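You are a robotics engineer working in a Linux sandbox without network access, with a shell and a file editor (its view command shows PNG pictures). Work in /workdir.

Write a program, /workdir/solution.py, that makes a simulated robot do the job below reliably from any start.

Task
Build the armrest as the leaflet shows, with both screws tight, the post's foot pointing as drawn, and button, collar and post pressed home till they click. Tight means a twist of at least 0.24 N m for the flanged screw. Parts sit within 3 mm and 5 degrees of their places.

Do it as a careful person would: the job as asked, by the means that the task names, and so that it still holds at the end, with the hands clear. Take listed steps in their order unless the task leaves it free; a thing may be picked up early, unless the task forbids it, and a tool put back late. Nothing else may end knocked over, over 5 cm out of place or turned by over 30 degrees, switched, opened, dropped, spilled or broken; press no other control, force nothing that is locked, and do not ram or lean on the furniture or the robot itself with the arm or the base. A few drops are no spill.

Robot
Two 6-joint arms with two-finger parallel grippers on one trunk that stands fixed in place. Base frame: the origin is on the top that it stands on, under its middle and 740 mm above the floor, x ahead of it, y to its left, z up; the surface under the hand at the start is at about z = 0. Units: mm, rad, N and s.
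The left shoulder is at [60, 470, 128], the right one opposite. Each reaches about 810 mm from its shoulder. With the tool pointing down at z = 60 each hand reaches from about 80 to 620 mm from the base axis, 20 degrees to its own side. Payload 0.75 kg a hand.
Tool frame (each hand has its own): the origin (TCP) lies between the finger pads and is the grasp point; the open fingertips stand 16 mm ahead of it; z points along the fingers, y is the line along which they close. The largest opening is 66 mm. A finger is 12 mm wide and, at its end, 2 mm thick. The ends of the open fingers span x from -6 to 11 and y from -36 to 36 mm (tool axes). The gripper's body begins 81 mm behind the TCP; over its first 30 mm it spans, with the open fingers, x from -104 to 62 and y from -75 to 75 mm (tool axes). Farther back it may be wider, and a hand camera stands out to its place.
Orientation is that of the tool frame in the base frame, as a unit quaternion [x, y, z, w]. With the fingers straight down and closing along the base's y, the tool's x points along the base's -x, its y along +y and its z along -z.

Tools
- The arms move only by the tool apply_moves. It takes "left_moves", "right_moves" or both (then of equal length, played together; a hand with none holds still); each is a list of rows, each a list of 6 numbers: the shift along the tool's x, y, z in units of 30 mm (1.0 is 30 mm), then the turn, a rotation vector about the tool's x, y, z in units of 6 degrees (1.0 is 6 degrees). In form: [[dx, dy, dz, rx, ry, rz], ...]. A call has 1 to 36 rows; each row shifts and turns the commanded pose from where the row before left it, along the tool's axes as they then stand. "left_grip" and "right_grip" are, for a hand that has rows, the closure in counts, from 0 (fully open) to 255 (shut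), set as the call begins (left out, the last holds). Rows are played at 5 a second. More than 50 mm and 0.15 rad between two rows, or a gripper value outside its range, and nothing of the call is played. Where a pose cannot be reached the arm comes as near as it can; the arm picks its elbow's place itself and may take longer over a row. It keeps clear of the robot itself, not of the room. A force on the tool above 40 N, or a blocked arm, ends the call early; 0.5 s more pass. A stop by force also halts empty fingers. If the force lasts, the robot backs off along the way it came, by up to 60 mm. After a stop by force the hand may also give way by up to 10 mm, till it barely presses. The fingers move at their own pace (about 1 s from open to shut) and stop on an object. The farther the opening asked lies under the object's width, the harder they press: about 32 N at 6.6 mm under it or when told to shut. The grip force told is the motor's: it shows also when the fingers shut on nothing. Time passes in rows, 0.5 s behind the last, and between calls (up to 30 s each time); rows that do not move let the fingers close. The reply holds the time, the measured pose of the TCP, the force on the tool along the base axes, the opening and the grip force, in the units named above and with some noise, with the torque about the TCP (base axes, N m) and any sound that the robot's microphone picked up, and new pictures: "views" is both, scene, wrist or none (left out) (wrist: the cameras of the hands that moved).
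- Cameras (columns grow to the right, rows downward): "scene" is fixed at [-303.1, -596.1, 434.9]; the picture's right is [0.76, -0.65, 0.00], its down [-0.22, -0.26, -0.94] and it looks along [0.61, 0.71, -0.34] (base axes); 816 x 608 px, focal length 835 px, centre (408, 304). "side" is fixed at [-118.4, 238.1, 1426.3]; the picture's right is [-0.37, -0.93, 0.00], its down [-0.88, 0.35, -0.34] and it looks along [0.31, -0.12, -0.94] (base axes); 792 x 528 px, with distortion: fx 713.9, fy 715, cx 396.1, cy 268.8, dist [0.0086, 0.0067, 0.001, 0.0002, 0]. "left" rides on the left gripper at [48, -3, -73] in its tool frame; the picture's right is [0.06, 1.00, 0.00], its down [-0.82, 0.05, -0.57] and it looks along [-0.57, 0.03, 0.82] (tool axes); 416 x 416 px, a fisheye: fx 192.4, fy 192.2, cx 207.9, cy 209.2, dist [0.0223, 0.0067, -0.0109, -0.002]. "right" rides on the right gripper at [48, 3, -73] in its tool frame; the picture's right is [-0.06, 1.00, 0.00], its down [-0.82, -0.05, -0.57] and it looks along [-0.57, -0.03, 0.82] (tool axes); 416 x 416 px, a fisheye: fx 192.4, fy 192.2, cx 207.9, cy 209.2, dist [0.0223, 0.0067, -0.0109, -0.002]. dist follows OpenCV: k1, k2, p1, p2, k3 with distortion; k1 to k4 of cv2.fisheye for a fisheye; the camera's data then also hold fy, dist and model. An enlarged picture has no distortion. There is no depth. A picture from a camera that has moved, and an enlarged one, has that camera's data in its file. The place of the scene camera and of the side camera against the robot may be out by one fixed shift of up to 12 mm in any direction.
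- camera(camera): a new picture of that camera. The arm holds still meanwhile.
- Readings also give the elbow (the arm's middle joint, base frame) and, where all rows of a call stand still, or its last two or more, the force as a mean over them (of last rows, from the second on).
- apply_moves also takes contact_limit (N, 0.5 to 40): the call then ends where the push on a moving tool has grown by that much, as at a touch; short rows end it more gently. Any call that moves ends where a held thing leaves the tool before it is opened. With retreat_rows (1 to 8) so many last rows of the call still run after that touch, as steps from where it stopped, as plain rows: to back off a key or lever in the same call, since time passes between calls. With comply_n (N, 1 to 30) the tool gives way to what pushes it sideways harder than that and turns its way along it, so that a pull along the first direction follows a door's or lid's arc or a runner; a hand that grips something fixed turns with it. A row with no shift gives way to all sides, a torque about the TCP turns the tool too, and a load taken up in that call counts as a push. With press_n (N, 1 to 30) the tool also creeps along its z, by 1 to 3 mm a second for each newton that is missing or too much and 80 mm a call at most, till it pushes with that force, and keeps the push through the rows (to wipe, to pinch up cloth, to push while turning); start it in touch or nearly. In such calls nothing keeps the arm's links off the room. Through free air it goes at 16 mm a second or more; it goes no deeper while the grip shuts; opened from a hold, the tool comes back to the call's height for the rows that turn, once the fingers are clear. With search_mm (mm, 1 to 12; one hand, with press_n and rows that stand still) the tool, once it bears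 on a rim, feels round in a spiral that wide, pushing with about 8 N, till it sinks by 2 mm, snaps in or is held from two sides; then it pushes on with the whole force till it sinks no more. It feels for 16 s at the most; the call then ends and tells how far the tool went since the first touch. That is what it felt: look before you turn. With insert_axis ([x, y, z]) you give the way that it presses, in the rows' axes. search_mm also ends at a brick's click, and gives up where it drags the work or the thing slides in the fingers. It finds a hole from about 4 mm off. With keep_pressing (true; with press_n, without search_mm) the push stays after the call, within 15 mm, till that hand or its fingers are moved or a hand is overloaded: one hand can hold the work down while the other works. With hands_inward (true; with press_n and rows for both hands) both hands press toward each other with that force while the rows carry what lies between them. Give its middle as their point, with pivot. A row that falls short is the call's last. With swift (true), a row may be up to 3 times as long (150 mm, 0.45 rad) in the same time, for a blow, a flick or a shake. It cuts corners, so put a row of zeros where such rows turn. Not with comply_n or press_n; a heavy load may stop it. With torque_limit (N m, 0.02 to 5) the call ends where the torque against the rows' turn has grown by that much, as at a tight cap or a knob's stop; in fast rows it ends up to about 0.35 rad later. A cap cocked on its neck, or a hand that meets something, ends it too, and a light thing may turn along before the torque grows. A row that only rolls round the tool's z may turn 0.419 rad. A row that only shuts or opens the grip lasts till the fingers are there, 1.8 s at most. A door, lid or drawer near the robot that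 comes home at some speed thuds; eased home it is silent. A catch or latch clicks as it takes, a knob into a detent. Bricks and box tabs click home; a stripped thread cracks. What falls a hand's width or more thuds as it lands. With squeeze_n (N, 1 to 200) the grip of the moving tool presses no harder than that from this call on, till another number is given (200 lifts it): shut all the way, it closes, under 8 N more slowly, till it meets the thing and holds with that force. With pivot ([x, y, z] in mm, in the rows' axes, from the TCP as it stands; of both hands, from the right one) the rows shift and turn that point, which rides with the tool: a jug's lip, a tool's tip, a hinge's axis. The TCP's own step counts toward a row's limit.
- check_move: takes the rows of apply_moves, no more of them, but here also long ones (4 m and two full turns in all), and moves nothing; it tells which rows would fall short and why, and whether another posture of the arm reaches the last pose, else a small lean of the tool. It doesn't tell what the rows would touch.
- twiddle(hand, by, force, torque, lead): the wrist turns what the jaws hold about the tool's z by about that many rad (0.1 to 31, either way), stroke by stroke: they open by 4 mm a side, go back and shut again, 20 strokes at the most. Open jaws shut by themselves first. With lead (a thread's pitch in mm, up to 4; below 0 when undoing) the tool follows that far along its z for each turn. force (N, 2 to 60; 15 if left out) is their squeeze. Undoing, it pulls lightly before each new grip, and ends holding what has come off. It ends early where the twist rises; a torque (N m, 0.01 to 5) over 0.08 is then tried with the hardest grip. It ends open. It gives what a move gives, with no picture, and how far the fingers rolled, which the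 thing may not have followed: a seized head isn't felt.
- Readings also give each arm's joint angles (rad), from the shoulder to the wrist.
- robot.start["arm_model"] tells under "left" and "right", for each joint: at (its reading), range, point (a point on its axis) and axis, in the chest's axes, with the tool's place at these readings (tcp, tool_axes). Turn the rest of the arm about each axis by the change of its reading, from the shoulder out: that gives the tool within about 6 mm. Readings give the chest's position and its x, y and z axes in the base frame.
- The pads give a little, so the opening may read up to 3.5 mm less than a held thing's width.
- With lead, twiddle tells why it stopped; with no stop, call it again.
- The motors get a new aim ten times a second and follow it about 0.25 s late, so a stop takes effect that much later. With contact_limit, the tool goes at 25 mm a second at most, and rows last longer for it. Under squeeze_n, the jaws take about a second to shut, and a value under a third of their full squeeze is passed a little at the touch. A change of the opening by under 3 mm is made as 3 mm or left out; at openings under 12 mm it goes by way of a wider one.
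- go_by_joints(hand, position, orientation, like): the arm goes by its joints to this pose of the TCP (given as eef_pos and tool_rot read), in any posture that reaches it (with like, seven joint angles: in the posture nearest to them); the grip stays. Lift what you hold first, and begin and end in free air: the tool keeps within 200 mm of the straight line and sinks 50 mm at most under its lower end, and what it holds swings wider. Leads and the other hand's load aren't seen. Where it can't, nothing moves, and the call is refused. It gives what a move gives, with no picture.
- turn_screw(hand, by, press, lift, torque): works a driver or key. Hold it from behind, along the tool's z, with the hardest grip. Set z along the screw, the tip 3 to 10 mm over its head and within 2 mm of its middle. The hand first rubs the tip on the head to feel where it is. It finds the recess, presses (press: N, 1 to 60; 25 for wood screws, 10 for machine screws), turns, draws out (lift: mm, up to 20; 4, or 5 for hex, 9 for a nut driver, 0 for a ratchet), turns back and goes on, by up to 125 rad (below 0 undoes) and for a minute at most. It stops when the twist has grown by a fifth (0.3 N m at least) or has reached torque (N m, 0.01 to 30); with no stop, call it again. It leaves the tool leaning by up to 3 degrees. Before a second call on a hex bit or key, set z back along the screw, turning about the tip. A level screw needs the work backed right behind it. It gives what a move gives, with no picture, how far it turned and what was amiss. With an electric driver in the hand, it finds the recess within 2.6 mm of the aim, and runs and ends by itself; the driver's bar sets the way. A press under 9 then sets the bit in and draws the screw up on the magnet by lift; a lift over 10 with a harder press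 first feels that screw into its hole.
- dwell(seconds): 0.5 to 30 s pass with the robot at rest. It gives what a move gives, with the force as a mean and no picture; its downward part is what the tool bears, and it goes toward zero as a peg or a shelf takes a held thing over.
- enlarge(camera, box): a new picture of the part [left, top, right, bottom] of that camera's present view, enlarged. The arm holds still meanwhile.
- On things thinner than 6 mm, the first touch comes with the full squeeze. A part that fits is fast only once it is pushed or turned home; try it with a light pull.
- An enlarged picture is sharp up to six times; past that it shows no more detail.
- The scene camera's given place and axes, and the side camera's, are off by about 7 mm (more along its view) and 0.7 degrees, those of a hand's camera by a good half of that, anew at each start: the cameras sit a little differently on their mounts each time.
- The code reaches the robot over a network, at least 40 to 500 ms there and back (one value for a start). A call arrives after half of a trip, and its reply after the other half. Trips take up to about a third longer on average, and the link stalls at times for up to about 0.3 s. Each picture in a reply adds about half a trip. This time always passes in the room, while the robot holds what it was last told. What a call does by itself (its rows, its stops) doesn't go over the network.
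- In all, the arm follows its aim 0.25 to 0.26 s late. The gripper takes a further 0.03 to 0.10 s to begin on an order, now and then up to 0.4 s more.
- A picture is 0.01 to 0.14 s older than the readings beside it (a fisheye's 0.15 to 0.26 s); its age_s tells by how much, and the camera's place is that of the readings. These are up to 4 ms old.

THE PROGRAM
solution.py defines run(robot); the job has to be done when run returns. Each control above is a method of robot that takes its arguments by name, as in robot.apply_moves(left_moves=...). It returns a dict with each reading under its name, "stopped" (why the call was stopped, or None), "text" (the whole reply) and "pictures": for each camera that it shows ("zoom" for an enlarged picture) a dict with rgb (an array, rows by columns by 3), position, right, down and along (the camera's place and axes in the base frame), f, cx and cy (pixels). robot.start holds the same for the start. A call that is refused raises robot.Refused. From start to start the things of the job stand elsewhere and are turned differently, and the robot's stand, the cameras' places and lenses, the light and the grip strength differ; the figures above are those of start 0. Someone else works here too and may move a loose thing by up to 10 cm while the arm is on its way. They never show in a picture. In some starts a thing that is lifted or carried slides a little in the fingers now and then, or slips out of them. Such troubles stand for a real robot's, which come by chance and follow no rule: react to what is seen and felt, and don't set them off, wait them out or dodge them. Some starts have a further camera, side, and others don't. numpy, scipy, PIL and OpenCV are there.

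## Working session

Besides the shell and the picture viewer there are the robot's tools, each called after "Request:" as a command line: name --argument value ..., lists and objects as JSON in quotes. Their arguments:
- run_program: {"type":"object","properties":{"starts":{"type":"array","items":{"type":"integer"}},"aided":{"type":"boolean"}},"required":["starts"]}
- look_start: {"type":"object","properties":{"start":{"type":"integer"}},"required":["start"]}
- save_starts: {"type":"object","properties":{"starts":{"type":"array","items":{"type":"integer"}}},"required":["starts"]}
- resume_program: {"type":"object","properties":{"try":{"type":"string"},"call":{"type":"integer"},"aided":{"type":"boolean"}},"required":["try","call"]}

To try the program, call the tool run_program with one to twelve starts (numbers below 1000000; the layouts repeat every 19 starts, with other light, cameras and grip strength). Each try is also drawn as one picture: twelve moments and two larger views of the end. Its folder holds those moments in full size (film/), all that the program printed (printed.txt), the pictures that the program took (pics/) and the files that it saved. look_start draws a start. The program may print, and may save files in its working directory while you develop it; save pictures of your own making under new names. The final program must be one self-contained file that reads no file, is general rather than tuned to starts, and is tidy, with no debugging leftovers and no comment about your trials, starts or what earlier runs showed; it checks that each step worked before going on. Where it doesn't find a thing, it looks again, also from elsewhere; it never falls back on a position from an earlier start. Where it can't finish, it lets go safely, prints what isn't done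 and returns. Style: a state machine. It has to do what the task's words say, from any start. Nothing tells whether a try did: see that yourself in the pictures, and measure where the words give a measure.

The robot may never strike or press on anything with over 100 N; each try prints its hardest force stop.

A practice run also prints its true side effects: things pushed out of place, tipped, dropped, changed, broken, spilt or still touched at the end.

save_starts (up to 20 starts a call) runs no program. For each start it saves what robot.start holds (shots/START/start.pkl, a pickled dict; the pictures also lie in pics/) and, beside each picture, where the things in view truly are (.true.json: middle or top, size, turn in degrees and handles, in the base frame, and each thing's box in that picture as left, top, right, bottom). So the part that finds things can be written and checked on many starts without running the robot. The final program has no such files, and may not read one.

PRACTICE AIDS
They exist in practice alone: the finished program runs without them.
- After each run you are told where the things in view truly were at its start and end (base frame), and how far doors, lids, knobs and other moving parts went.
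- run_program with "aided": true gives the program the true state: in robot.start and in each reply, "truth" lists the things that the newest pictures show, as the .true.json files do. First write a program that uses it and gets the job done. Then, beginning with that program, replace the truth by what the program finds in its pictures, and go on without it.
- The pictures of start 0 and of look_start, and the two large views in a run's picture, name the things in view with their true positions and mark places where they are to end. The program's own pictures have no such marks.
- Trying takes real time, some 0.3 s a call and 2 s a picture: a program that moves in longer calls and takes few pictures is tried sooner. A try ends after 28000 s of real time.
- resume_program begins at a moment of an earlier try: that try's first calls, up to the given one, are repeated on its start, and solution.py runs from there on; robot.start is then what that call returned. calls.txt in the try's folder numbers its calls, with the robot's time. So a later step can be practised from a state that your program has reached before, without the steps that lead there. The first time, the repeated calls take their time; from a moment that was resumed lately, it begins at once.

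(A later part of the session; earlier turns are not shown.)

```bash
cd /workdir; cat dev/m_geom.py dev/m_vision.py
```

```text
import functools
import math
import time

import cv2
import numpy as np
from scipy import ndimage, optimize
from scipy.spatial.transform import Rotation

# ---------------------------------------------------------------------------
# Poses: 4 x 4 matrices, millimetres
# ---------------------------------------------------------------------------
EX, EY, EZ = np.eye(3)
DOWN = np.diag([-1.0, 1.0, -1.0])


def vec(*values):
    return np.array(values, float)


def unit(v):
    v = np.asarray(v, float)
    return v / (np.linalg.norm(v, axis=-1, keepdims=True) + 1e-12)


def rot(rotvec):
    return cv2.Rodrigues(np.asarray(rotvec, float))[0]


def rotvec(R):
    return Rotation.from_matrix(R).as_rotvec()


def about(axis, degrees):
    return rot(unit(axis) * math.radians(degrees))


def pose(p=(0, 0, 0), R=None):
    T = np.eye(4)
    T[:3, 3] = p
    if R is not None:
        T[:3, :3] = R
    return T


def inv(T):
    return pose(-T[:3, :3].T @ T[:3, 3], T[:3, :3].T)


def apply(T, points):
    return np.asarray(points, float) @ T[:3, :3].T + T[:3, 3]


def shifted(T, shift):
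    return pose(T[:3, 3] + shift, T[:3, :3])


def nudged(T, twist):
    """T shifted by twist[:3] and turned about its own origin by twist[3:], in the outer axes."""
    return pose(T[:3, 3] + twist[:3], rot(twist[3:]) @ T[:3, :3])


def gap(A, B):
    """The twist that nudges B onto A."""
    return np.r_[A[:3, 3] - B[:3, 3], rotvec(A[:3, :3] @ B[:3, :3].T)]


def apart(A, B):
    """Distance (mm) and angle (degrees) between two poses."""
    d = gap(A, B)
    return np.linalg.norm(d[:3]), math.degrees(np.linalg.norm(d[3:]))


def angle(a, b):
    return math.degrees(math.acos(np.clip(unit(a) @ unit(b), -1, 1)))


def turn_onto(a, b):
    """The smallest rotation that takes direction a to direction b."""
    axis = np.cross(a, b)
    if np.linalg.norm(axis) < 1e-9:
        axis = np.cross(a, EX if abs(unit(a)[0]) < 0.9 else EY)
    return about(axis, angle(a, b))


def frame(z, y):
    """Axes with this z and with y as near to the given one as can be."""
    z = unit(z)
    x = unit(np.cross(y, z))
    return np.c_[x, np.cross(z, x), z]


def heading(v):
    return math.degrees(math.atan2(v[1], v[0]))


def cross(a, b):
    """np.cross for rows of vectors, without its overhead."""
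    return np.stack([a[..., 1] * b[..., 2] - a[..., 2] * b[..., 1],
                     a[..., 2] * b[..., 0] - a[..., 0] * b[..., 2],
                     a[..., 0] * b[..., 1] - a[..., 1] * b[..., 0]], -1)
from m_geom import *


# ---------------------------------------------------------------------------
# Pictures, shapes and fitting a shape's edges to pictures
# ---------------------------------------------------------------------------
class View:
    """A picture and its camera. `told` is the camera's pose as given, `T` the best estimate."""

    def __init__(self, picture):
        self.rgb = np.ascontiguousarray(picture["rgb"])
        self.height, self.width = self.rgb.shape[:2]
        axes = np.c_[picture["right"], picture["down"], picture["along"]]
        self.told = pose(picture["position"], Rotation.from_matrix(axes).as_matrix())
        self.T = self.told.copy()
        self.f = float(picture["f"])
        self.focal = vec(self.f, picture.get("fy", self.f))
        self.centre = vec(picture["cx"], picture["cy"]) - 0.5
        self.model = picture.get("model")
        self.dist = picture.get("dist")
        self.smooth = cv2.GaussianBlur(self.rgb.astype(np.float32), (0, 0), 0.7)
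        self.valid = np.ones((self.height, self.width), np.uint8)
        self._edge_maps = {}
        if self.model == "fisheye":
            rows, cols = np.mgrid[:self.height, :self.width]
            radius = np.hypot(cols - self.centre[0], rows - self.centre[1])
            self.valid[radius > 0.505 * self.width] = 0

    def bend(self, theta):
        k, t2 = self.dist, theta * theta
        return theta * (1 + t2 * (k[0] + t2 * (k[1] + t2 * (k[2] + t2 * k[3]))))

    def project(self, points):
        """Pixels of points; those behind the camera land far outside."""
        X = (np.asarray(points, float) - self.T[:3, 3]) @ self.T[:3, :3]
        if self.model == "fisheye":
            r = np.hypot(X[..., 0], X[..., 1]) + 1e-9
            theta = np.arctan2(r, X[..., 2])
            xy = X[..., :2] * (np.where(theta < 1.35, self.bend(theta), 10 * theta) / r)[..., None]
        else:
            xy = X[..., :2] / np.maximum(X[..., 2:], 1e-3)
            if self.model == "radial":
                k1, k2, p1, p2, k3 = self.dist
                x, y = xy[..., 0], xy[..., 1]
                r2 = np.minimum(x * x + y * y, 2.0)
                scale = 1 + r2 * (k1 + r2 * (k2 + r2 * k3))
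                xy = np.stack([x * scale + 2 * p1 * x * y + p2 * (r2 + 2 * x * x),
                               y * scale + p1 * (r2 + 2 * y * y) + 2 * p2 * x * y], -1)
        return xy * self.focal + self.centre

    def rays(self, pixels):
        """Unit directions of pixels."""
        xy = (np.asarray(pixels, float) - self.centre) / self.focal
        if self.model == "fisheye":
            r = np.linalg.norm(xy, axis=-1, keepdims=True) + 1e-9
            theta = np.minimum(r, 1.35)
            for _ in range(5):
                theta = np.minimum(theta + r - self.bend(theta), 1.35)
            X = np.concatenate([xy / r * np.sin(theta), np.cos(theta)], -1)
        else:
            X = unit(np.concatenate([xy, np.ones_like(xy[..., :1])], -1))
        return X @ self.T[:3, :3].T

    def on_plane(self, pixels, height):
        d = self.rays(pixels)
        return self.T[:3, 3] + d * ((height - self.T[2, 3]) / np.minimum(d[..., 2:], -1e-3))

    def edge_maps(self, blur):
        """How much the picture looks like an edge, for each of eight directions of the normal."""
        if blur not in self._edge_maps:
            gx, gy = (cv2.Sobel(self.smooth, cv2.CV_32F, *d) / 8 for d in ((1, 0), (0, 1)))
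            xx, xy, yy = (gx * gx).sum(2), (gx * gy).sum(2), (gy * gy).sum(2)
            floor = (3.0 + 0.02 * self.smooth.mean(2)) ** 2
            maps = []
            for a in np.arange(8) * math.pi / 8:
                c, s = math.cos(a), math.sin(a)
                across = c * c * xx + 2 * c * s * xy + s * s * yy
                m = (np.maximum(2 * across - xx - yy, 0) / (xx + yy + floor)) ** 2 * self.valid
                m = cv2.GaussianBlur(m.astype(np.float32), (0, 0), blur)
                maps.append(m - cv2.blur(m, (int(8 * blur) | 1,) * 2) * 0.6)
            self._edge_maps[blur] = np.array(maps)
        return self._edge_maps[blur]

    def shows(self, pixels, margin=2):
        u, v = pixels[..., 0], pixels[..., 1]
        inside = (u >= margin) & (v >= margin) & (u <= self.width - 1 - margin) & (v <= self.height - 1 - margin)
        return inside & (self.valid[np.clip(v, 0, self.height - 1).astype(int), np.clip(u, 0, self.width - 1).astype(int)] > 0)


def sample(image, pixels):
    """Bilinear values of an image at a 2-d array of pixels."""
    return cv2.remap(image, np.clip(pixels, -1e4, 1e4).astype(np.float32), None, cv2.INTER_LINEAR,
                     borderMode=cv2.BORDER_REPLICATE)


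class Shape:
    """A rigid thing: points along its edges, and the boxes and cylinders that it fills."""

    def __init__(self, step=2.0):
        self.step = step
        self.rows = np.zeros((0, 13))      # point, tangent, the two faces' normals, weight
        self.limbs = []                    # upright cylinder walls: x, y, radius, z0, z1, weight
        self.boxes = []                    # middle, half sizes
        self.drums = []                    # x, y, radius, z0, z1

    def add(self, points, tangents, n1, n2, weight):
        parts = [np.broadcast_to(np.asarray(a, float), points.shape) for a in (points, tangents, n1, n2)]
        self.rows = np.r_[self.rows, np.c_[np.hstack(parts), np.full(len(points), weight)]]

    def line(self, a, b, n1, n2, trim=0.0, weight=1.0):
        a, b = vec(*a), vec(*b)
        length, t = np.linalg.norm(b - a), unit(b - a)
        count = max(1, round((length - 2 * trim) / self.step))
        along = trim + (np.arange(count) + 0.5) / count * (length - 2 * trim)
        self.add(a + along[:, None] * t, t, n1, n2, weight)

    def ring(self, x, y, z, radius, up=1, out=1, weight=1.0, lean=0.0):
        """A level circle between a flat face (up or down) and a wall that faces out or in."""
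        count = max(20, round(2 * math.pi * radius / self.step))
        a = (np.arange(count) + 0.5) * 2 * math.pi / count
        radial = np.c_[np.cos(a), np.sin(a), 0 * a]
        self.add(vec(x, y, z) + radius * radial, cross(EZ, radial), unit(up * EZ + lean * out * radial), out * radial, weight)

    def rectangle(self, x, y, z, a, b, up=1, out=1, trim=0.0, weight=1.0):
        """A level rectangle of half sizes a and b between a flat face and walls."""
        for s in (1, -1):
            self.line((x - a, y + s * b, z), (x + a, y + s * b, z), up * EZ, out * s * EY, trim, weight)
            self.line((x + s * a, y - b, z), (x + s * a, y + b, z), up * EZ, out * s * EX, trim, weight)

    def solid(self, x, y, z0, z1, a, b):
        self.boxes.append((vec(x, y, (z0 + z1) / 2), vec(a, b, (z1 - z0) / 2)))

    def block(self, x, y, z0, z1, a, b, trim=0.0, weight=1.0, foot=True, inset=0.0):
        self.solid(x, y, z0, z1, a, b)
        self.rectangle(x, y, z1, a, b, 1, 1, trim, weight)
        if foot:
            self.rectangle(x, y, z0, a, b, -1, 1, trim, weight)
        for s in (1, -1):
            for t in (1, -1):
                cx, cy = x + s * (a - inset), y + t * (b - inset)
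                self.line((cx, cy, z0), (cx, cy, z1), s * EX, t * EY, 0.5, weight)

    def drum(self, x, y, z0, z1, radius, weight=1.0):
        self.drums.append(vec(x, y, radius, z0, z1))
        if weight:
            self.limbs.append((x, y, radius, z0, z1, weight))

    def edges(self, eye):
        """Points, tangents, outward directions and weights of the edges that face the eye."""
        P, n1, n2 = self.rows[:, :3], self.rows[:, 6:9], self.rows[:, 9:12]
        sight = unit(eye - P)
        keep = np.maximum((sight * n1).sum(1), (sight * n2).sum(1)) > 0.06
        out = [np.c_[self.rows[keep, :6], (n1 + n2)[keep], self.rows[keep, 12]]]
        for x, y, radius, z0, z1, weight in self.limbs:
            far = math.hypot(eye[0] - x, eye[1] - y)
            if far > 1.5 * radius:
                count = max(3, round((z1 - z0) / self.step))
                z = z0 + (np.arange(count) + 0.5) / count * (z1 - z0)
                for side in (1, -1):
                    a = math.atan2(eye[1] - y, eye[0] - x) + side * math.acos(radius / far)
                    c, s = math.cos(a), math.sin(a)
                    rows = np.tile(vec(x + radius * c, y + radius * s, 0, 0, 0, 1, c, s, 0, weight), (count, 1))
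                    rows[:, 2] = z
                    out.append(rows)
        out = np.vstack(out)
        return out[:, :3], out[:, 3:6], out[:, 6:9], out[:, 9]

    def hides(self, eye, points, grow=-0.4):
        """Which points the shape hides from the eye (all in its own frame)."""
        d = points - eye
        d = np.where(np.abs(d) < 1e-9, 1e-9, d)
        hidden = np.zeros(len(points), bool)
        for middle, half in self.boxes:
            half = np.maximum(half + grow, 0.05)
            t0, t1 = (middle - half - eye) / d, (middle + half - eye) / d
            near, far = np.minimum(t0, t1).max(1), np.maximum(t0, t1).min(1)
            hidden |= (near < far) & (near < 1) & (far > 0)
        for x, y, radius, z0, z1 in self.drums:
            o = eye[:2] - (x, y)
            a, b = (d[:, :2] ** 2).sum(1), d[:, :2] @ o
            root = b * b - a * (o @ o - (radius + grow) ** 2)
            s = np.sqrt(np.maximum(root, 0))
            t0, t1 = (z0 - grow - eye[2]) / d[:, 2], (z1 + grow - eye[2]) / d[:, 2]
            near, far = np.maximum((-b - s) / a, np.minimum(t0, t1)), np.minimum((-b + s) / a, np.maximum(t0, t1))
            hidden |= (root > 0) & (near < far) & (near < 1) & (far > 0)
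        return hidden


def seen_edges(view, shape, T, others=(), margin=2):
    """The shape's edge points that the view shows, as points, tangents, outward directions, weights."""
    eye = view.T[:3, 3]
    own_eye = apply(inv(T), eye)
    P, tangent, outward, weight = shape.edges(own_eye)
    keep = view.shows(view.project(apply(T, P)), margin)
    keep[keep] = ~shape.hides(own_eye, P[keep] + 0.5 * outward[keep])
    for other, place, grow in others:
        back = inv(place)
        keep[keep] = ~other.hides(apply(back, eye), apply(back @ T, P[keep]), grow)
    return P[keep], tangent[keep], outward[keep], weight[keep]


def edge_normals(view, P, tangent, outward):
    """Pixels of edge points and the unit normals of the edges there."""
    u = view.project(P)
    t = unit(view.project(P + 0.1 * tangent) - u)
    n = np.c_[t[:, 1], -t[:, 0]]
    flip = ((view.project(P + 0.1 * outward) - u) * n).sum(1) < 0
    n[flip] *= -1
    return u, n


def edge_steps(view, u, n, reach, count=4):
    """The strongest colour steps along the normals, as offsets (px) and strengths."""
    offsets = np.arange(-math.ceil(reach) - 2, math.ceil(reach) + 3, 1.0)
    line = u[:, None] + offsets[None, :, None] * n[:, None]
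    t = np.c_[-n[:, 1], n[:, 0]][:, None]
    profile = sum(sample(view.smooth, line + s * t) for s in (-1.2, 0, 1.2)) / 3
    step = np.linalg.norm(profile[:, 2:] - profile[:, :-2], axis=2) / (2 + 0.012 * profile[:, 1:-1].mean(2))
    a, b, c = step[:, :-2], step[:, 1:-1], step[:, 2:]
    peak = (b >= a) & (b > c) & (b > 1.6) & view.shows(line[:, 2:-2], 1)
    where = offsets[2:-2] + 0.5 * (a - c) / np.minimum(a - 2 * b + c, -1e-6)
    strength = np.where(peak, b, 0)
    order = np.argsort(-strength, 1)[:, :count]
    strength = np.take_along_axis(strength, order, 1)
    return np.where(strength > 0, np.take_along_axis(where, order, 1), 1e3), strength


class Fit:
    """A fitted pose with its covariance, the share of edges that were found, and their number."""

    def __init__(self, T, cov=None, share=0.0, count=0, rms=9.0):
        self.T, self.share, self.count, self.rms = T, share, count, rms
        self.cov = np.eye(6) * 1e4 if cov is None else cov

    @property
    def p(self):
        return self.T[:3, 3]


def spread(shift, turn, axes=None):
    """Information matrix for standard deviations in mm and degrees along the given axes."""
    axes = np.eye(3) if axes is None else axes
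    info = np.zeros((6, 6))
    info[:3, :3] = axes @ np.diag(1 / (np.ones(3) * shift) ** 2) @ axes.T
    info[3:, 3:] = axes @ np.diag(1 / np.radians(np.ones(3) * turn) ** 2) @ axes.T
    return info


def pixel_jacobian(view, P, origin):
    """Change of the pixels of points per twist about the origin: N x 2 x 6."""
    u = view.project(P)
    J = np.stack([(view.project(P + 0.01 * e) - u) / 0.01 for e in np.eye(3)], -1)
    return np.concatenate([J, cross((P - origin)[:, None], J)], -1)


def fit_shape(views, shape, start, prior, others=(), reach=(8, 4, 2.5), centre=None):
    """Moves a shape from its start pose till its edges lie on the pictures' edges.

    `prior` is the information matrix of the pose about `centre` (by default the start)."""
    centre = start if centre is None else centre
    T, result = start.copy(), Fit(start)
    for radius in reach:
        data = []
        for view in views:
            P, tangent, outward, weight = seen_edges(view, shape, T, others)
            if len(P):
                u, n = edge_normals(view, apply(T, P), tangent @ T[:3, :3].T, outward @ T[:3, :3].T)
                data.append((view, P, u, n, weight) + edge_steps(view, u, n, radius))
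        if not data:
            return Fit(start)
        for scale in np.geomspace(radius, max(0.35 * radius, 1.1), 4):
            H, g = prior.copy(), prior @ gap(centre, T)
            residuals, weights = [], []
            for view, P, u, n, weight, offset, strength in data:
                W = apply(T, P)
                r = offset - ((view.project(W) - u) * n).sum(1)[:, None]
                trust = strength / (strength + 8)
                best = np.argmax(trust * np.exp(-0.5 * (r / scale) ** 2) - 1e-9 * np.abs(r), 1)[:, None]
                r, trust = np.take_along_axis(r, best, 1)[:, 0], np.take_along_axis(trust, best, 1)[:, 0]
                w = weight * trust * np.clip(1 - (r / (1.5 * scale)) ** 2, 0, 1) ** 2
                w = w * min(1.0, 120 / len(P)) / (0.45 * scale) ** 2
                J = np.einsum("ni,nij->nj", n, pixel_jacobian(view, W, T[:3, 3]))
                H += (J.T * w) @ J
                g += (J.T * w) @ np.where(w > 0, r, 0)
                residuals.append(r)
                weights.append(weight)
            T = nudged(T, np.linalg.solve(H, g))
        r, w = np.concatenate(residuals), np.concatenate(weights)
        good = np.abs(r) < 1.2
        result = Fit(T, np.linalg.inv(H), (w * good).sum() / w.sum(), int(good.sum()),
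                     float(np.sqrt(np.mean(r[good] ** 2))) if good.any() else 9.0)
    return result


def shift_scores(view, u, n, weight, reach, blur=1.5):
    """Mean edge likeness of edge points for every shift of the picture within the reach."""
    maps = np.pad(view.edge_maps(blur), ((0, 0), (reach, reach + 1), (reach, reach + 1)))
    bins = np.round(np.arctan2(n[:, 1], n[:, 0]) / (math.pi / 8)).astype(int) % 8
    size = 2 * reach + 1
    score = np.zeros((size, size), np.float32)
    for (col, row), k, w in zip(np.round(u).astype(int), bins, weight):
        score += w * maps[k, row:row + size, col:col + size]
    return score / max(weight.sum(), 1e-9)


def search_shape(view, shape, T, reach, others=(), turns=(0,), axis=None, blur=1.5, limit=500):
    """Coarse search: swings the shape round the camera and turns it about an axis through it."""
    eye, best = view.T[:3, 3], (-1.0, T)
    P, tangent, outward, weight = seen_edges(view, shape, T, others)
    if len(P) < 8:
        return best
    every = len(P) // limit + 1
    P, tangent, outward, weight = P[::every], tangent[::every], outward[::every], weight[::every]
    middle = apply(T, P).mean(0)
    for degrees in turns:
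        turned = pose(middle, about(middle - eye if axis is None else axis, degrees)) @ pose(-middle) @ T
        u, n = edge_normals(view, apply(turned, P), tangent @ turned[:3, :3].T, outward @ turned[:3, :3].T)
        keep = view.shows(u, 0)
        score = shift_scores(view, u[keep], n[keep], weight[keep], reach, blur) * keep.mean()
        row, col = np.unravel_index(np.argmax(score), score.shape)
        if score[row, col] > best[0]:
            moved = view.rays(view.project(middle) + (col - reach, row - reach))
            best = (float(score[row, col]), pose(eye, turn_onto(middle - eye, moved)) @ pose(-eye) @ turned)
    return best
```

```bash
cd /workdir; cat dev/m_kin.py dev/m_shapes.py dev/m_parts.py
```

```text
from m_geom import *


# ---------------------------------------------------------------------------
# Kinematics of one arm: waist, shoulder, elbow, forearm roll, wrist pitch, wrist roll
# ---------------------------------------------------------------------------
def rot_y(a):
    c, s = math.cos(a), math.sin(a)
    return np.array([[c, 0, s], [0, 1, 0], [-s, 0, c]])


def rot_z(a):
    c, s = math.cos(a), math.sin(a)
    return np.array([[c, -s, 0], [s, c, 0], [0, 0, 1]])


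def wrapped(a):
    return (a + math.pi) % (2 * math.pi) - math.pi


class Chain:
    """Joint angles are kept right-handed about the links, whichever way the motors count."""
    JOINTS = [0, 1, 3, 4, 5, 6]

    def __init__(self, model, chest):
        points = np.array(model["point"])
        mirror = np.sign(model["axis"][0][2])
        self.signs = vec(mirror, 1, 1, mirror, 1, mirror)
        self.limits = np.sort(np.array(model["range"])[self.JOINTS] * self.signs[:, None], 1)
        self.shoulder = points[1] + chest
        upper = points[3] - points[1]
        self.upper = np.linalg.norm(upper)
        self.fore = np.linalg.norm(points[5] - points[3])
        self.hand = np.linalg.norm(model["tcp"] - points[5])
        self.crank = math.atan2(math.hypot(upper[0], upper[1]), upper[2]) - model["at"][1]

    def links(self, q):
        """Elbow, wrist, the axes of all joints and the tool's pose."""
        base = rot_z(q[0])
        elbow = self.shoulder + self.upper * (base @ rot_y(q[1] + self.crank))[:, 2]
        fore = base @ rot_y(q[1] + q[2])
        wrist = elbow + self.fore * fore[:, 2]
        rolled = fore @ rot_z(q[3])
        R = rolled @ rot_y(q[4]) @ rot_z(q[5])
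        axes = np.array([EZ, base[:, 1], base[:, 1], fore[:, 2], rolled[:, 1], R[:, 2]])
        return elbow, wrist, axes, pose(wrist + self.hand * R[:, 2], R)

    def forward(self, q):
        return self.links(q)[3]

    def jacobian(self, q):
        elbow, wrist, axes, T = self.links(q)
        levers = T[:3, 3] - np.array([self.shoulder, self.shoulder, elbow, wrist, wrist, wrist])
        return np.c_[cross(axes, levers), axes].T

    def solutions(self, T, margin=0.0):
        """The elbow-up joint angles that give this pose."""
        d = T[:3, 3] - self.hand * T[:3, 2] - self.shoulder
        level, far = math.hypot(d[0], d[1]), np.linalg.norm(d)
        if not 120 < far < self.upper + self.fore - 0.5:
            return []
        line = math.atan2(level, d[2])
        lift = math.acos((self.upper ** 2 + far ** 2 - self.fore ** 2) / (2 * self.upper * far))
        drop = math.acos((self.fore ** 2 + far ** 2 - self.upper ** 2) / (2 * self.fore * far))
        waist, shoulder = math.atan2(d[1], d[0]), line - lift - self.crank
        M = (rot_z(waist) @ rot_y(line + drop)).T @ T[:3, :3]
        pitch = math.acos(np.clip(M[2, 2], -1, 1))
        found = []
        for s in (1, -1):
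            q = vec(waist, shoulder, line + drop - shoulder, math.atan2(s * M[1, 2], s * M[0, 2]),
                    s * pitch, math.atan2(s * M[2, 1], -s * M[2, 0]))
            if np.all(q > self.limits[:, 0] + margin) and np.all(q < self.limits[:, 1] - margin):
                found.append(q)
        return found

    def inverse(self, T, near, margin=0.0):
        return min(self.solutions(T, margin), key=lambda q: np.abs(q - near).sum(), default=None)
from m_vision import *


# ---------------------------------------------------------------------------
# What things look like. A part's frame has z = 0 at its underside as the leaflet draws it.
# The jig's frame lies on the bench under the pad's middle, its y along the pad.
# ---------------------------------------------------------------------------
STUD, STUD_TOP, PAD_TOP = 85.0, 50.0, 38.0
RACK, RACK_TOP, RACK_PITCH = (-125.0, -30.0), 18.0, 45.0
HOLDER, HOLDER_TOP = (70.0, -210.0), 50.0
BOSS, BOSS_TOP, FLANGE_TOP, TOWER_TOP = 53.0, 24.0, 8.0, 100.0


def add_board(shape, x, y, a, b):
    """A wooden board, screwed down at its corners."""
    shape.solid(x, y, 0, 11.8, a, b)
    shape.rectangle(x, y, 11.6, a - 0.1, b - 0.1, trim=2)
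    shape.rectangle(x, y, 0.2, a, b, up=-1, trim=2, weight=0.3)
    for s in (1, -1):
        for t in (1, -1):
            shape.ring(x + s * (a - 8), y + t * (b - 8), 12.1, 3.35, weight=0.6)


def add_stud(shape, x, y):
    shape.drum(x, y, PAD_TOP, STUD_TOP - 1.5, 6.35)
    shape.ring(x, y, STUD_TOP - 1.5, 6.35, lean=1)
    shape.ring(x, y, PAD_TOP, 6.35, up=-1, weight=0.5)
    shape.ring(x, y, STUD_TOP - 0.9, 3.0, out=-1)


def jig_shape():
    shape = Shape(3.0)
    add_board(shape, 0, 0, 65, 145)
    add_board(shape, *RACK, 20, 75)
    add_board(shape, *HOLDER, 30, 40)
    for s in (1, -1):
        for t in (1, -1):
            shape.block(s * 50.3, t * 70, 12, 27.8, 6.6, 14.7, trim=2, weight=0.7)
        shape.block(0, s * 128.1, 12, 27.8, 24.8, 6.9, trim=2, weight=0.7)
        add_stud(shape, 0, s * STUD)
    shape.solid(0, 0, 12, PAD_TOP, 42.5, 120)
    shape.block(*RACK, 12, RACK_TOP, 12, 62, trim=2, weight=0.7)
    for k, radius in ((1, 3.15), (0, 3.15), (-1, 6.05)):
        shape.ring(RACK[0], RACK[1] + k * RACK_PITCH, RACK_TOP, radius, out=-1)
    shape.block(*HOLDER, 12, HOLDER_TOP, 19.9, 29.9, trim=3, inset=0.8, weight=0.7)
    shape.solid(-10, 205, 0, 21.5, 90, 16)
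    return shape


def plate_shape():
    shape = Shape(2.0)
    shape.block(0, 0, 0, 4, 102, 24, trim=1)
    for s in (1, -1):
        shape.ring(s * STUD, 0, 4, 7.05, out=-1, weight=2)
    return shape


def sleeve_shape():
    shape = Shape(1.5)
    shape.block(0, 0, 0, FLANGE_TOP, 100, 21, trim=1)
    for s in (1, -1):
        shape.ring(s * STUD, 0, FLANGE_TOP, 7.05, out=-1, weight=2)
    shape.block(0, 0, FLANGE_TOP, TOWER_TOP, 25.6, 15.6, trim=2, inset=0.65, foot=False)
    shape.rectangle(0, 0, TOWER_TOP - 1.2, 20.6, 10.6, out=-1, weight=0.5)
    shape.drum(BOSS, 0, FLANGE_TOP, BOSS_TOP, 10)
    shape.ring(BOSS, 0, BOSS_TOP, 10)
    shape.ring(BOSS, 0, BOSS_TOP - 1, 6.2, out=-1)
    return shape


def screw_shape():
    shape = Shape(0.8)
    shape.drum(0, 0, 0, 12, 2.85, weight=0.5)
    shape.ring(0, 0, 0.3, 2.7, up=-1, weight=0.5)
    shape.drum(0, 0, 12, 13, 10, weight=0)
    shape.ring(0, 0, 12.5, 10, lean=0.2)
    shape.ring(0, 0, 12.3, 10, up=-1, weight=0.3)
    shape.drum(0, 0, 13, 16, 5.4, weight=0.3)
    shape.ring(0, 0, 13, 5.4, up=-1, weight=0.3)
    shape.ring(0, 0, 16, 5.4, lean=1, weight=0.3)
    return shape


def spring_shape():
    shape = Shape(0.8)
    shape.drum(0, 0, 0, 26, 5.4)
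    shape.ring(0, 0, 25.5, 5.4)
    shape.ring(0, 0, 0.5, 5.4, up=-1)
    return shape


def button_shape():
    shape = Shape(1.0)
    shape.drum(0, 0, 0, 20.5, 13.5)
    shape.ring(0, 0, 0, 13.5, up=-1)
    shape.ring(0, 0, 20.5, 13.5, lean=1)
    shape.ring(0, 0, 22, 12, weight=0.5)
    return shape


def collar_shape():
    shape = Shape(1.2)
    shape.block(0, 0, 0, 17, 29.2, 19.2, trim=3, inset=0.85)
    shape.rectangle(0, 0, 17, 22.6, 12.6, out=-1, weight=0.5)
    shape.rectangle(0, 0, 15, 20.5, 10.4, out=-1, weight=0.5)
    shape.boxes = []
    shape.solid(0, 0, 0, 14.5, 29.2, 19.2)
    return shape


def post_shape():
    shape = Shape(2.0)
    shape.block(0, 0, 2, 150, 20, 10, trim=2, foot=True)
    shape.block(0, 36.5, 150, 155, 24, 48.5, trim=1)
    return shape


def leaflet_shape():
    """The stand's sheet leans back toward +x from its front edge, which runs along y."""
    shape = Shape(6.0)
    shape.line((0, -210, 0.5), (0, 210, 0.5), -EX, EZ, weight=2)
    for s in (1, -1):
        shape.line((0, s * 210, 1), (140, s * 210, 265), -EX, s * EY)
    for k in range(8):
        shape.solid((17.5 * k + 195) / 2, 0, 0, 33.2 * (k + 1), (195 - 17.5 * k) / 2, 210)
    return shape


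def pole_shape():
    shape = Shape()
    shape.drum(0, 0, 0, 130, 60, weight=0)
    shape.drum(-30, 0, 0, 900, 60, weight=0)
    return shape


def wall_shape():
    """The walls of the corner that the bench stands in, in the jig's frame."""
    shape = Shape()
    shape.solid(0, 712, 0, 2000, 2000, 100)
    shape.solid(490, 0, 0, 2000, 100, 2000)
    return shape


TIP = vec(3.4, 0, 16)       # the middle of the fingertips' ends in the tool's frame


def finger_shape(opening):
    """The edges of both fingertips as their own camera sees them, in the tool's frame."""
    shape = Shape(1.5)
    for s in (1, -1):
        corners = TIP + (FINGER_OUTLINE + (0, opening / 2, 0)) * (1, s, 1)
        shape.line(corners[1], corners[1] + (7, s * 16.43, -36), -EZ, EX, trim=1.5)
        shape.line(corners[-1], corners[-2], -EZ, EX, trim=1.5)
        shape.line(corners[0], corners[-1], -EZ, EX, trim=1, weight=2)
    return shape


FINGER_OUTLINE = np.array([(5.14, 0, 0), (5.14, 1.54, 0), (16, 26, -55), (22, 26, -57), (25, 30, -64), (24, 31, -72),
                           (16, 34, -78), (16, 34, -92), (-22, 7, -92), (-37, 7, -70), (-21.7, 4.7, -46), (-5.14, 0, 0)])


@functools.cache
def hand_balls(opening):
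    """Balls (x, y, z, radius) that fill the fingers and the gripper, in the tool's frame."""
    balls = []
    for height in (0.5, 4, 8, 13, 19, 26, 35, 46, 58, 72, 86):
        back = min(height, 62)
        inner, outer = 0.1 * back, 1.54 + 0.45 * back
        near, far, radius = 5.14 + 0.2 * back + 8 * (height > 50), -5.14 - 0.4 * back, 0.5 + 0.08 * back
        for x in (near - radius, (near + far) / 2, far + radius):
            for y in (inner + radius, outer - radius):
                balls += [(TIP[0] + x, s * (opening / 2 + y), TIP[2] - height, radius) for s in (1, -1)]
    balls += [(x, y, -96, 17) for x in (-24, 0, 24) for y in (-60, -30, 0, 30, 60)]
    balls += [(53, 0, -80, 15), (-55, 0, -130, 22), (-85, 0, -128, 30), (0, 0, -135, 32), (0, 0, -170, 32), (0, 0, -200, 34)]
    return np.array(balls)
from m_shapes import *


# ---------------------------------------------------------------------------
# The parts: how each can be held, and how it can rest on the bench
# ---------------------------------------------------------------------------
class Grasp:
    """The tool's pose in a part's frame, with the width that the fingers close on."""

    def __init__(self, point, axes, width, bite, tilt, cost, aside):
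        self.point, self.width, self.tilt, self.cost = vec(*point), width, tilt, cost
        self.tool = pose(self.point - axes @ vec(aside, 0, TIP[2] - bite), axes)


def pinches(point, width, bite, tilts, across=(EY, -EY), toward=-EZ, cost=0.0, aside=TIP[0]):
    """Grasps whose fingertips pass a point by `bite`, coming along `toward` or tilted from it."""
    return [Grasp(point, frame(about(y, tilt) @ toward, y), width, bite, tilt, cost, aside) for y in across for tilt in tilts]


class Kind:
    def __init__(self, name, shape, grasps=(), rests=(), turns=1, reversible=False):
        self.name, self.shape, self.grasps, self.round = name, shape, grasps, turns > 2
        points = shape.rows[:, :3] if len(shape.rows) else np.zeros((1, 3))
        self.points = points[::len(points) // 120 + 1]
        self.middle = (points.min(0) + points.max(0)) / 2
        self.radius = np.linalg.norm(points - self.middle, axis=1).max()
        self.twins = [pose(R=about(EZ, 360 * k / turns)) for k in range(turns)]
        if reversible:
            self.twins += [pose(2 * self.middle[2] * EZ, about(EX, 180)) @ twin for twin in self.twins]
        self.rests = []
        for R in rests:
            self.rests.append(pose(vec(*-(R @ self.middle)[:2], -(points @ R[2]).min()), R))


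class Thing:
    def __init__(self, kind, T=None):
        self.kind, self.T = kind, T
        self.fitted = False         # whether it is part of the armrest by now

    @property
    def middle(self):
        return apply(self.T, self.kind.middle)


def tipped(*degrees, axis=EX):
    return [about(axis, d) for d in degrees]


STEEP = (0, 10, -10, 20, -20, 32, -32, 45, -45, 60, -60)
PLATE = Kind("plate", plate_shape(), pinches((0, 0, 2), 48, 3, STEEP[:7], (EY,)), tipped(0), 2, True)
SLEEVE = Kind("sleeve", sleeve_shape(), pinches((0, 0, 70), 31.2, 4, STEEP), tipped(0, 96, -96))
SCREW = Kind("screw", screw_shape(), pinches((0, 0, 12.6), 20, 4.5, STEEP + (80, -80, 100, -100, 120, -120, 145, -145, 180), (EY,)),
             tipped(0, 58, 180, 142), 24)
SCREW_UPRIGHT = pinches((0, 0, 12.6), 20, 3, (0,), (EY,), aside=1.0)
SPRING = Kind("spring", spring_shape(), pinches((0, 0, 18), 11, 2.5, STEEP + (75, -75, 90, -90), (EY,)), tipped(0, 90), 24, True)
BUTTON = Kind("button", button_shape(), pinches((0, 0, 12), 27, 4, STEEP + (90, -90, 120, -120, 150, -150), (EY,)),
              tipped(0, 180, 90), 24)
COLLAR = Kind("collar", collar_shape(),
              pinches((0, 0, 9), 38.4, 4, STEEP + (90, -90, 120, -120, 150, -150), (EY,))
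              + pinches((0, 0, 9), 58.4, 4, STEEP + (90, -90, 120, -120, 150, -150), (EX,), cost=2),
              tipped(0, 180, 90) + tipped(90, axis=EY), 2)
POST = Kind("post", post_shape(),
            [g for z in (80, 100) for side in (EX, -EX) for g in pinches((0, 0, z), 20, 6, STEEP[:9], toward=side)],
            tipped(88.5, -88.5, axis=EY) + tipped(90, 180))
LEAFLET = Kind("leaflet", leaflet_shape())
POLE = Kind("pole", pole_shape())
```

```bash
cd /workdir; cat dev/m_hand.py
```

```text
from m_kin import *
from m_shapes import *


# ---------------------------------------------------------------------------
# One arm: where its tool truly is, and moving it there against the joints' friction
# ---------------------------------------------------------------------------
class Trouble(Exception):
    """A step did not work."""


class Calibration:
    """Maps joint readings to the tool's true pose, learnt from sightings of the jig.

    Unknowns: joint offsets, sag of three joints, shift and turn of the base, twist of the tool."""
    PRIOR = np.r_[np.radians([1, 1.5, 1.5, 3, 3, 4]), np.radians([0.4, 0.4, 0.8]), 15, 15, 3, math.radians(1),
                  1.5, 1, 1, np.radians([0.5, 0.5, 1])]
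    UNEXPLAINED = np.diag(np.r_[0.5, 0.5, 0.5, np.radians([0.15, 0.15, 0.15])] ** 2)

    def __init__(self, chain):
        self.chain = chain
        self.x = np.zeros(len(self.PRIOR))
        self.cov = np.diag(self.PRIOR ** 2)
        self.sightings = []
        self.rest = (np.zeros(6), np.zeros(6))      # joints and unexplained twist of the last sighting

    def loads(self, q):
        """Rough weight moments on shoulder, elbow and wrist pitch, each up to about 1."""
        fore = math.sin(q[1] + q[2])
        hand = math.cos(q[1] + q[2]) * math.cos(q[3]) * math.sin(q[4]) + fore * math.cos(q[4])
        pitch = math.cos(q[1] + q[2]) * math.sin(q[4]) + fore * math.cos(q[3]) * math.cos(q[4])
        loads = np.zeros((6, 3))
        loads[1, 0] = 0.55 * math.sin(q[1] + self.chain.crank) + 0.35 * fore + 0.1 * hand
        loads[2, 1] = 0.8 * fore + 0.2 * hand
        loads[4, 2] = pitch
        return loads

    def bend(self, q):
        return self.x[:6] + self.loads(q) @ self.x[6:9]

    def ends(self):
        return pose(self.x[9:12], rot_z(self.x[12])), pose(self.x[13:16], rot(self.x[16:19]))

    def modelled(self, q):
        base, tool = self.ends()
        return base @ self.chain.forward(q + self.bend(q)) @ tool

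    def leftover(self, q):
        return self.rest[1] * math.exp(-np.linalg.norm(q - self.rest[0]) / 0.6)

    def forward(self, q):
        return nudged(self.modelled(q), self.leftover(q))

    def inverse(self, T, near, margin=0.02):
        base, tool = self.ends()
        q = near
        for _ in range(3):
            bent = self.chain.inverse(inv(base) @ nudged(T, -self.leftover(q)) @ inv(tool), near + self.bend(near), -0.12)
            if bent is None:
                return None
            q = bent - self.bend(q)
        limits = self.chain.limits
        return q if np.all((q > limits[:, 0] + margin) & (q < limits[:, 1] - margin)) else None

    def slopes(self, q):
        T, J = self.modelled(q), self.chain.jacobian(q + self.bend(q))
        tool = np.kron(np.eye(2), T[:3, :3])
        return np.c_[J, J @ self.loads(q), np.eye(6)[:, :3], np.r_[cross(EZ, T[:3, 3]), EZ], tool]

    def doubt(self, q):
        """Covariance of the tool's pose."""
        A = self.slopes(q)
        return A @ self.cov @ A.T + 2 * self.UNEXPLAINED

    def learn(self, q, T, cov):
        """Takes in that the tool was seen at T with these readings."""
        self.sightings = [s for s in self.sightings if np.abs(s[0] - q).max() > 0.04][-50:] + [(q.copy(), T, cov)]
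        for _ in range(3):
            H = np.diag(self.PRIOR ** -2.0)
            g = -H @ self.x
            for joints, seen, noise in self.sightings:
                A, r = self.slopes(joints), gap(seen, self.modelled(joints))
                W = np.linalg.inv(noise + self.UNEXPLAINED)
                W = W / max(1, math.sqrt(r @ W @ r) / 4) if len(self.sightings) > 3 else W
                H, g = H + A.T @ W @ A, g + A.T @ W @ r
            self.x = self.x + np.linalg.solve(H, g)
        self.cov = np.linalg.inv(H)
        self.rest = (q.copy(), self.UNEXPLAINED @ np.linalg.solve(self.UNEXPLAINED + cov, gap(T, self.modelled(q))))


class Hand:
    FRICTION = vec(1.5, 15, 6, 3, 5, 3.5) * 1e-3      # how far an aim leads a sliding joint
    JERK = vec(1.3, 2.5, 3, 3.5, 3.5, 3) * 1e-3       # how unevenly a joint breaks loose
    OPEN = 66.0

    def __init__(self, cell, side):
        self.cell, self.side = cell, side
        start = cell.robot.start
        self.chain = Chain(start["arm_model"][side], vec(*start["chest position"]).round())
        self.calibration = Calibration(self.chain)
        self.read(start)
        self.aim = self.q.copy()            # the commanded joint angles
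        self.lead = np.zeros(6)             # aim less reading, friction aside
        self.mount = inv(self.chain.forward(self.q)) @ View(start["pictures"][side]).told
        self.told_mount = self.mount.copy()
        self.views = []                     # pictures taken since the last move
        self.held = None                    # the thing in the fingers
        self.hold = None                    # its pose in the tool's frame

    # -- readings ----------------------------------------------------------
    def read(self, reply):
        q = np.array(reply[self.side + "_joint angles"])[Chain.JOINTS] * self.chain.signs
        told = pose(reply[self.side + "_eef_pos"], Rotation.from_quat(reply[self.side + "_tool_rot"]).as_matrix())
        J, weights = self.chain.jacobian(q), vec(0.15, 0.15, 0.15, 1e-3, 1e-3, 1e-3) ** -2
        H = (J.T * weights) @ J + np.eye(6) / 6e-4 ** 2
        self.q = q + np.linalg.solve(H, (J.T * weights) @ gap(told, self.chain.forward(q)))
        self.opening = reply[self.side + "_gripper_width"]
        self.squeeze = reply[self.side + "_gripper_force"]
        self.force = vec(*reply.get(self.side + "_mean force", reply[self.side + "_force"]))

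    @property
    def T(self):
        return self.calibration.forward(self.q)

    @property
    def touching(self):
        return self.force[2] > 7

    def joints_for(self, T, near=None, margin=0.02):
        return self.calibration.inverse(T, self.q if near is None else near, margin)

    # -- moving ------------------------------------------------------------
    def closure(self, opening):
        return int(np.clip(round(255 * (1 - opening / self.OPEN)), 0, 255))

    def send(self, aims, opening=None, free=True, **options):
        """Commands these joint angles, a row each. `free` says that the tool touches nothing."""
        if opening is not None:
            options[self.side + "_grip"] = self.closure(opening)
        before, reply = self.q, None
        self.views = []
        for first in range(0, len(aims), 36):
            rows, T = [], self.chain.forward(self.aim)
            for aim in aims[first:first + 36]:
                step, T = inv(T) @ self.chain.forward(aim), self.chain.forward(aim)
                rows.append(np.r_[step[:3, 3] / 30, np.degrees(rotvec(step[:3, :3])) / 6].round(7).tolist())
            reply = self.cell.call("apply_moves", **{self.side + "_moves": rows}, **options)
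            self.aim = aim.copy()
            if reply["stopped"]:
                self.forget_aim()
                return reply
        if free and not self.touching:
            last = aims[-1] - aims[max(0, len(aims) - 4)] if len(aims) > 3 else self.q - before
            sliding = (np.abs(self.q - before) > 3e-3) & (np.abs(last) > 1e-3)
            play = self.aim - self.q - self.lead
            expected = np.where(sliding, np.sign(last) * self.FRICTION, np.clip(play, -self.FRICTION, self.FRICTION))
            self.lead = self.lead + (0.75 if len(aims) > 5 else 0.5) * (play - expected)
        return reply

    def forget_aim(self):
        """After a stop or a built-in motion the robot aims at where it stands."""
        self.aim = self.q.copy()
        self.views = []

    def glide(self, path, pace=40.0, **options):
        """Runs through joint angles at `pace` mm a row at the most, easing in and out."""
        points = [self.q] + list(path)
        steps = [np.zeros(6)] + [b - a for a, b in zip(points, points[1:])]
        poses = [self.chain.forward(q) for q in points]
        lengths = [0.0]
        for a, b, step in zip(poses, poses[1:], steps[1:]):
            far, turn = apart(a, b)
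            lengths.append(lengths[-1] + max(far / pace, turn / min(7.5, 0.4 * pace), np.abs(step).max() / 0.2, 1e-6))
        count = max(1, math.ceil(lengths[-1] + min(2.0, lengths[-1])))
        speeds = np.minimum(1, 0.36 * np.minimum(np.arange(count) + 1.5, count - np.arange(count)))
        marks = np.cumsum(speeds) / speeds.sum() * lengths[-1]
        aims, slack, last = [], np.clip(self.aim - self.q - self.lead, -self.FRICTION, self.FRICTION), self.q
        for q in np.array([np.interp(marks, lengths, column) for column in np.array(points).T]).T:
            slack = np.clip(slack + 5 * (q - last), -self.FRICTION, self.FRICTION)
            aims.append(q + self.lead + slack)
            last = q
        return self.send(self.bridged(aims), **options)

    def bridged(self, aims):
        """The aims with rows put in where a step would be too long."""
        out, last = [], self.aim
        for aim in aims:
            far, turn = apart(self.chain.forward(last), self.chain.forward(aim))
            count = math.ceil(max(far / 47, turn / 8.2, 1e-6))
            out += [last + (aim - last) * (k + 1) / count for k in range(count)]
            last = aim
        return out

    def line(self, T, start=None):
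        """Joint angles along the straight way to a pose, or None."""
        q = self.q if start is None else start
        origin = self.calibration.forward(q)
        d = gap(T, origin)
        count = math.ceil(max(np.linalg.norm(d[:3]) / 15, np.linalg.norm(d[3:]) / 0.1, 1e-6))
        path = []
        for k in range(count):
            following = self.joints_for(nudged(origin, d * (k + 1) / count), q)
            if following is None or np.abs(following - q).max() > 0.6:
                return None
            q = following
            path.append(q)
        return path

    def move(self, T, pace=12.0, **options):
        path = self.line(T)
        if path is None:
            raise Trouble(f"the {self.side} hand cannot move there in a line")
        return self.glide(path, pace, **options)

    def pause(self, rows=1, **options):
        return self.send([self.aim] * rows, free=False, **options)

    def step_joints(self, change, rows=1, **options):
        """A small change of some joints, with their friction taken up first."""
        goal = self.q + change + self.lead + np.sign(change) * self.FRICTION
        goal = np.where(change > 0, np.maximum(goal, self.aim + change / 2), np.minimum(goal, self.aim + change / 2))
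        goal = np.where(change == 0, self.aim, goal)
        return self.send([goal - change * k / rows for k in reversed(range(rows))], **options)

    def sunk(self, depth, point, q=None):
        """The joints after the shoulder alone has lowered a point of the tool by this much."""
        q = (self.q if q is None else q).copy()
        height = apply(self.calibration.forward(q), point)[2] - depth
        for _ in range(2):
            where = apply(self.calibration.forward(q), point)
            q[1] += (where[2] - height) / ((where - self.chain.shoulder) @ rot_z(q[0])[:, 0])
        return q

    def over(self, T, point, height):
        """The pose from which the shoulder alone lowers the tool onto T."""
        q = self.joints_for(T)
        if q is None:
            raise Trouble(f"the {self.side} hand cannot reach that far")
        return self.calibration.forward(self.sunk(-height, point, q))

    def settle(self, T, point, across, degrees, height=0.0, within=1.5, tries=8):
        """Edges about till a point of the tool, `height` over its goal, would sink onto the goal."""
        allowed = np.r_[across, across, within, np.radians(np.ones(3) * degrees)]
        for attempt in range(tries + 1):
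            above = apply(self.T, point)[2] - apply(T, point)[2]
            landing = self.calibration.forward(self.sunk(above, point))
            error = gap(T @ pose(point), landing @ pose(point))
            error[2] = max(height - above, 2.5) if self.touching else height - above
            error /= allowed
            worst = max(math.hypot(*error[:2]), *np.abs(error[2:]))
            if worst < 1 or attempt == tries:
                return worst
            J = self.chain.jacobian(self.q)
            J[:3] += cross(J[3:].T, self.T[:3, :3] @ point).T
            J[[0, 1, 3, 4, 5]] -= np.outer(J[[0, 1, 3, 4, 5], 1], J[2] / J[2, 1])
            J /= allowed[:, None]
            best = (np.inf, None)
            for chosen in (np.flatnonzero([n >> j & 1 for j in range(6)]) for n in range(1, 64)):
                A = J[:, chosen]
                change = np.linalg.solve(A.T @ A + np.eye(len(chosen)) * 100, A.T @ error)
                cost = ((error - A @ change) ** 2).sum() + 0.35 * ((A * self.JERK[chosen]) ** 2).sum()
                if cost < best[0]:
                    best = (cost, chosen, change)
            change = np.zeros(6)
            change[best[1]] = best[2]
            self.step_joints(change, rows=2 if np.abs(change).max() > 0.012 else 1)

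    def lower(self, height, point, force=6.0, tries=6):
        """Sinks a point of the tool to a height, or till the push is `force`; tells how much is left."""
        for _ in range(tries):
            left = apply(self.T, point)[2] - height
            if left < 0.5 or self.force[2] > force:
                break
            change = self.sunk(max(left, 1.5), point) - self.q
            self.step_joints(change, rows=math.ceil(left / 4), free=False)
        return apply(self.T, point)[2] - height

    def roll(self, radians, step=0.4, sink=0.0, **options):
        """Turns the wrist's last joint alone, while the shoulder's aim sinks by some millimetres."""
        count = math.ceil(abs(radians) / step)
        if sink:
            self.send([self.aim + self.sunk(sink, TIP) - self.q], free=False)
        return self.send([self.aim + radians * (k + 1) / count * np.eye(6)[5] for k in range(count)], free=False, **options)

    # -- seeing ------------------------------------------------------------
    def picture(self, point=None, radius=None):
        """A picture of the hand's camera: all that it sees, or a ball round a point."""
        if point is None:
            view = View(self.cell.call("camera", camera=self.side)["pictures"][self.side])
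        else:
            wide = self.cell.lens[self.side]
            wide.T = self.T @ self.mount
            far = np.linalg.norm(point - wide.T[:3, 3])
            half = np.clip(wide.f * math.atan2(radius, far), wide.width / 12, wide.width / 3.4)
            middle = np.clip(wide.project(point) + 0.5, half, wide.width - half)
            box = np.r_[middle - half, middle + half].tolist()
            view = View(self.cell.call("enlarge", camera=self.side, box=box)["pictures"]["zoom"])
        self.mask_fingers(view)
        self.views.append(view)
        self.refresh()
        return view

    def refresh(self):
        for view in self.views:
            view.T = self.T @ self.mount

    def mask_fingers(self, view, grow=0.8):
        view.T = self.mount.copy()
        view.unmasked = view.valid.copy()
        mask = np.zeros_like(view.valid)
        corners = np.r_[FINGER_OUTLINE, FINGER_OUTLINE[:1]]
        outline = np.concatenate([np.linspace(a, b, 8) for a, b in zip(corners, corners[1:])])
        for s in (1, -1):
            pixels = view.project(TIP + (outline + (0, self.opening / 2, 0)) * (1, s, 1))
            cv2.fillPoly(mask, [np.clip(pixels, -2e4, 2e4).round().astype(np.int32)], 1)
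        size = 2 * math.ceil(grow * view.f / 90) + 3
        rays = view.rays(np.stack(np.meshgrid(np.arange(view.width), np.arange(view.height)), -1))
        view.valid[(cv2.dilate(mask, np.ones((size, size), np.uint8)) > 0) | (rays[..., 2] < -0.15 * rays[..., 0])] = 0

    def calibrate_mount(self):
        """Finds where the camera sits from how it sees the open fingertips."""
        view = self.picture(apply(self.T, (3, 0, 10)), 52)
        masked, view.valid, view.T = view.valid, view.unmasked, self.told_mount
        fingers, best = finger_shape(self.opening), Fit(np.eye(4))
        for depth in np.arange(-15, 16, 2.5):
            start = search_shape(view, fingers, pose(depth * self.told_mount[:3, 2]), 45, blur=2.5)[1]
            fit = fit_shape([view], fingers, pose(start[:3, 3]), spread(6, 0.3), reach=(10, 6, 3, 2), centre=np.eye(4))
            best = max(best, fit, key=lambda f: f.share - 0.2 * f.rms)
        view.valid, view._edge_maps = masked, {}
        if best.share > 0.92:
            self.mount = inv(best.T) @ self.told_mount
        self.views.remove(view)
        return best
```

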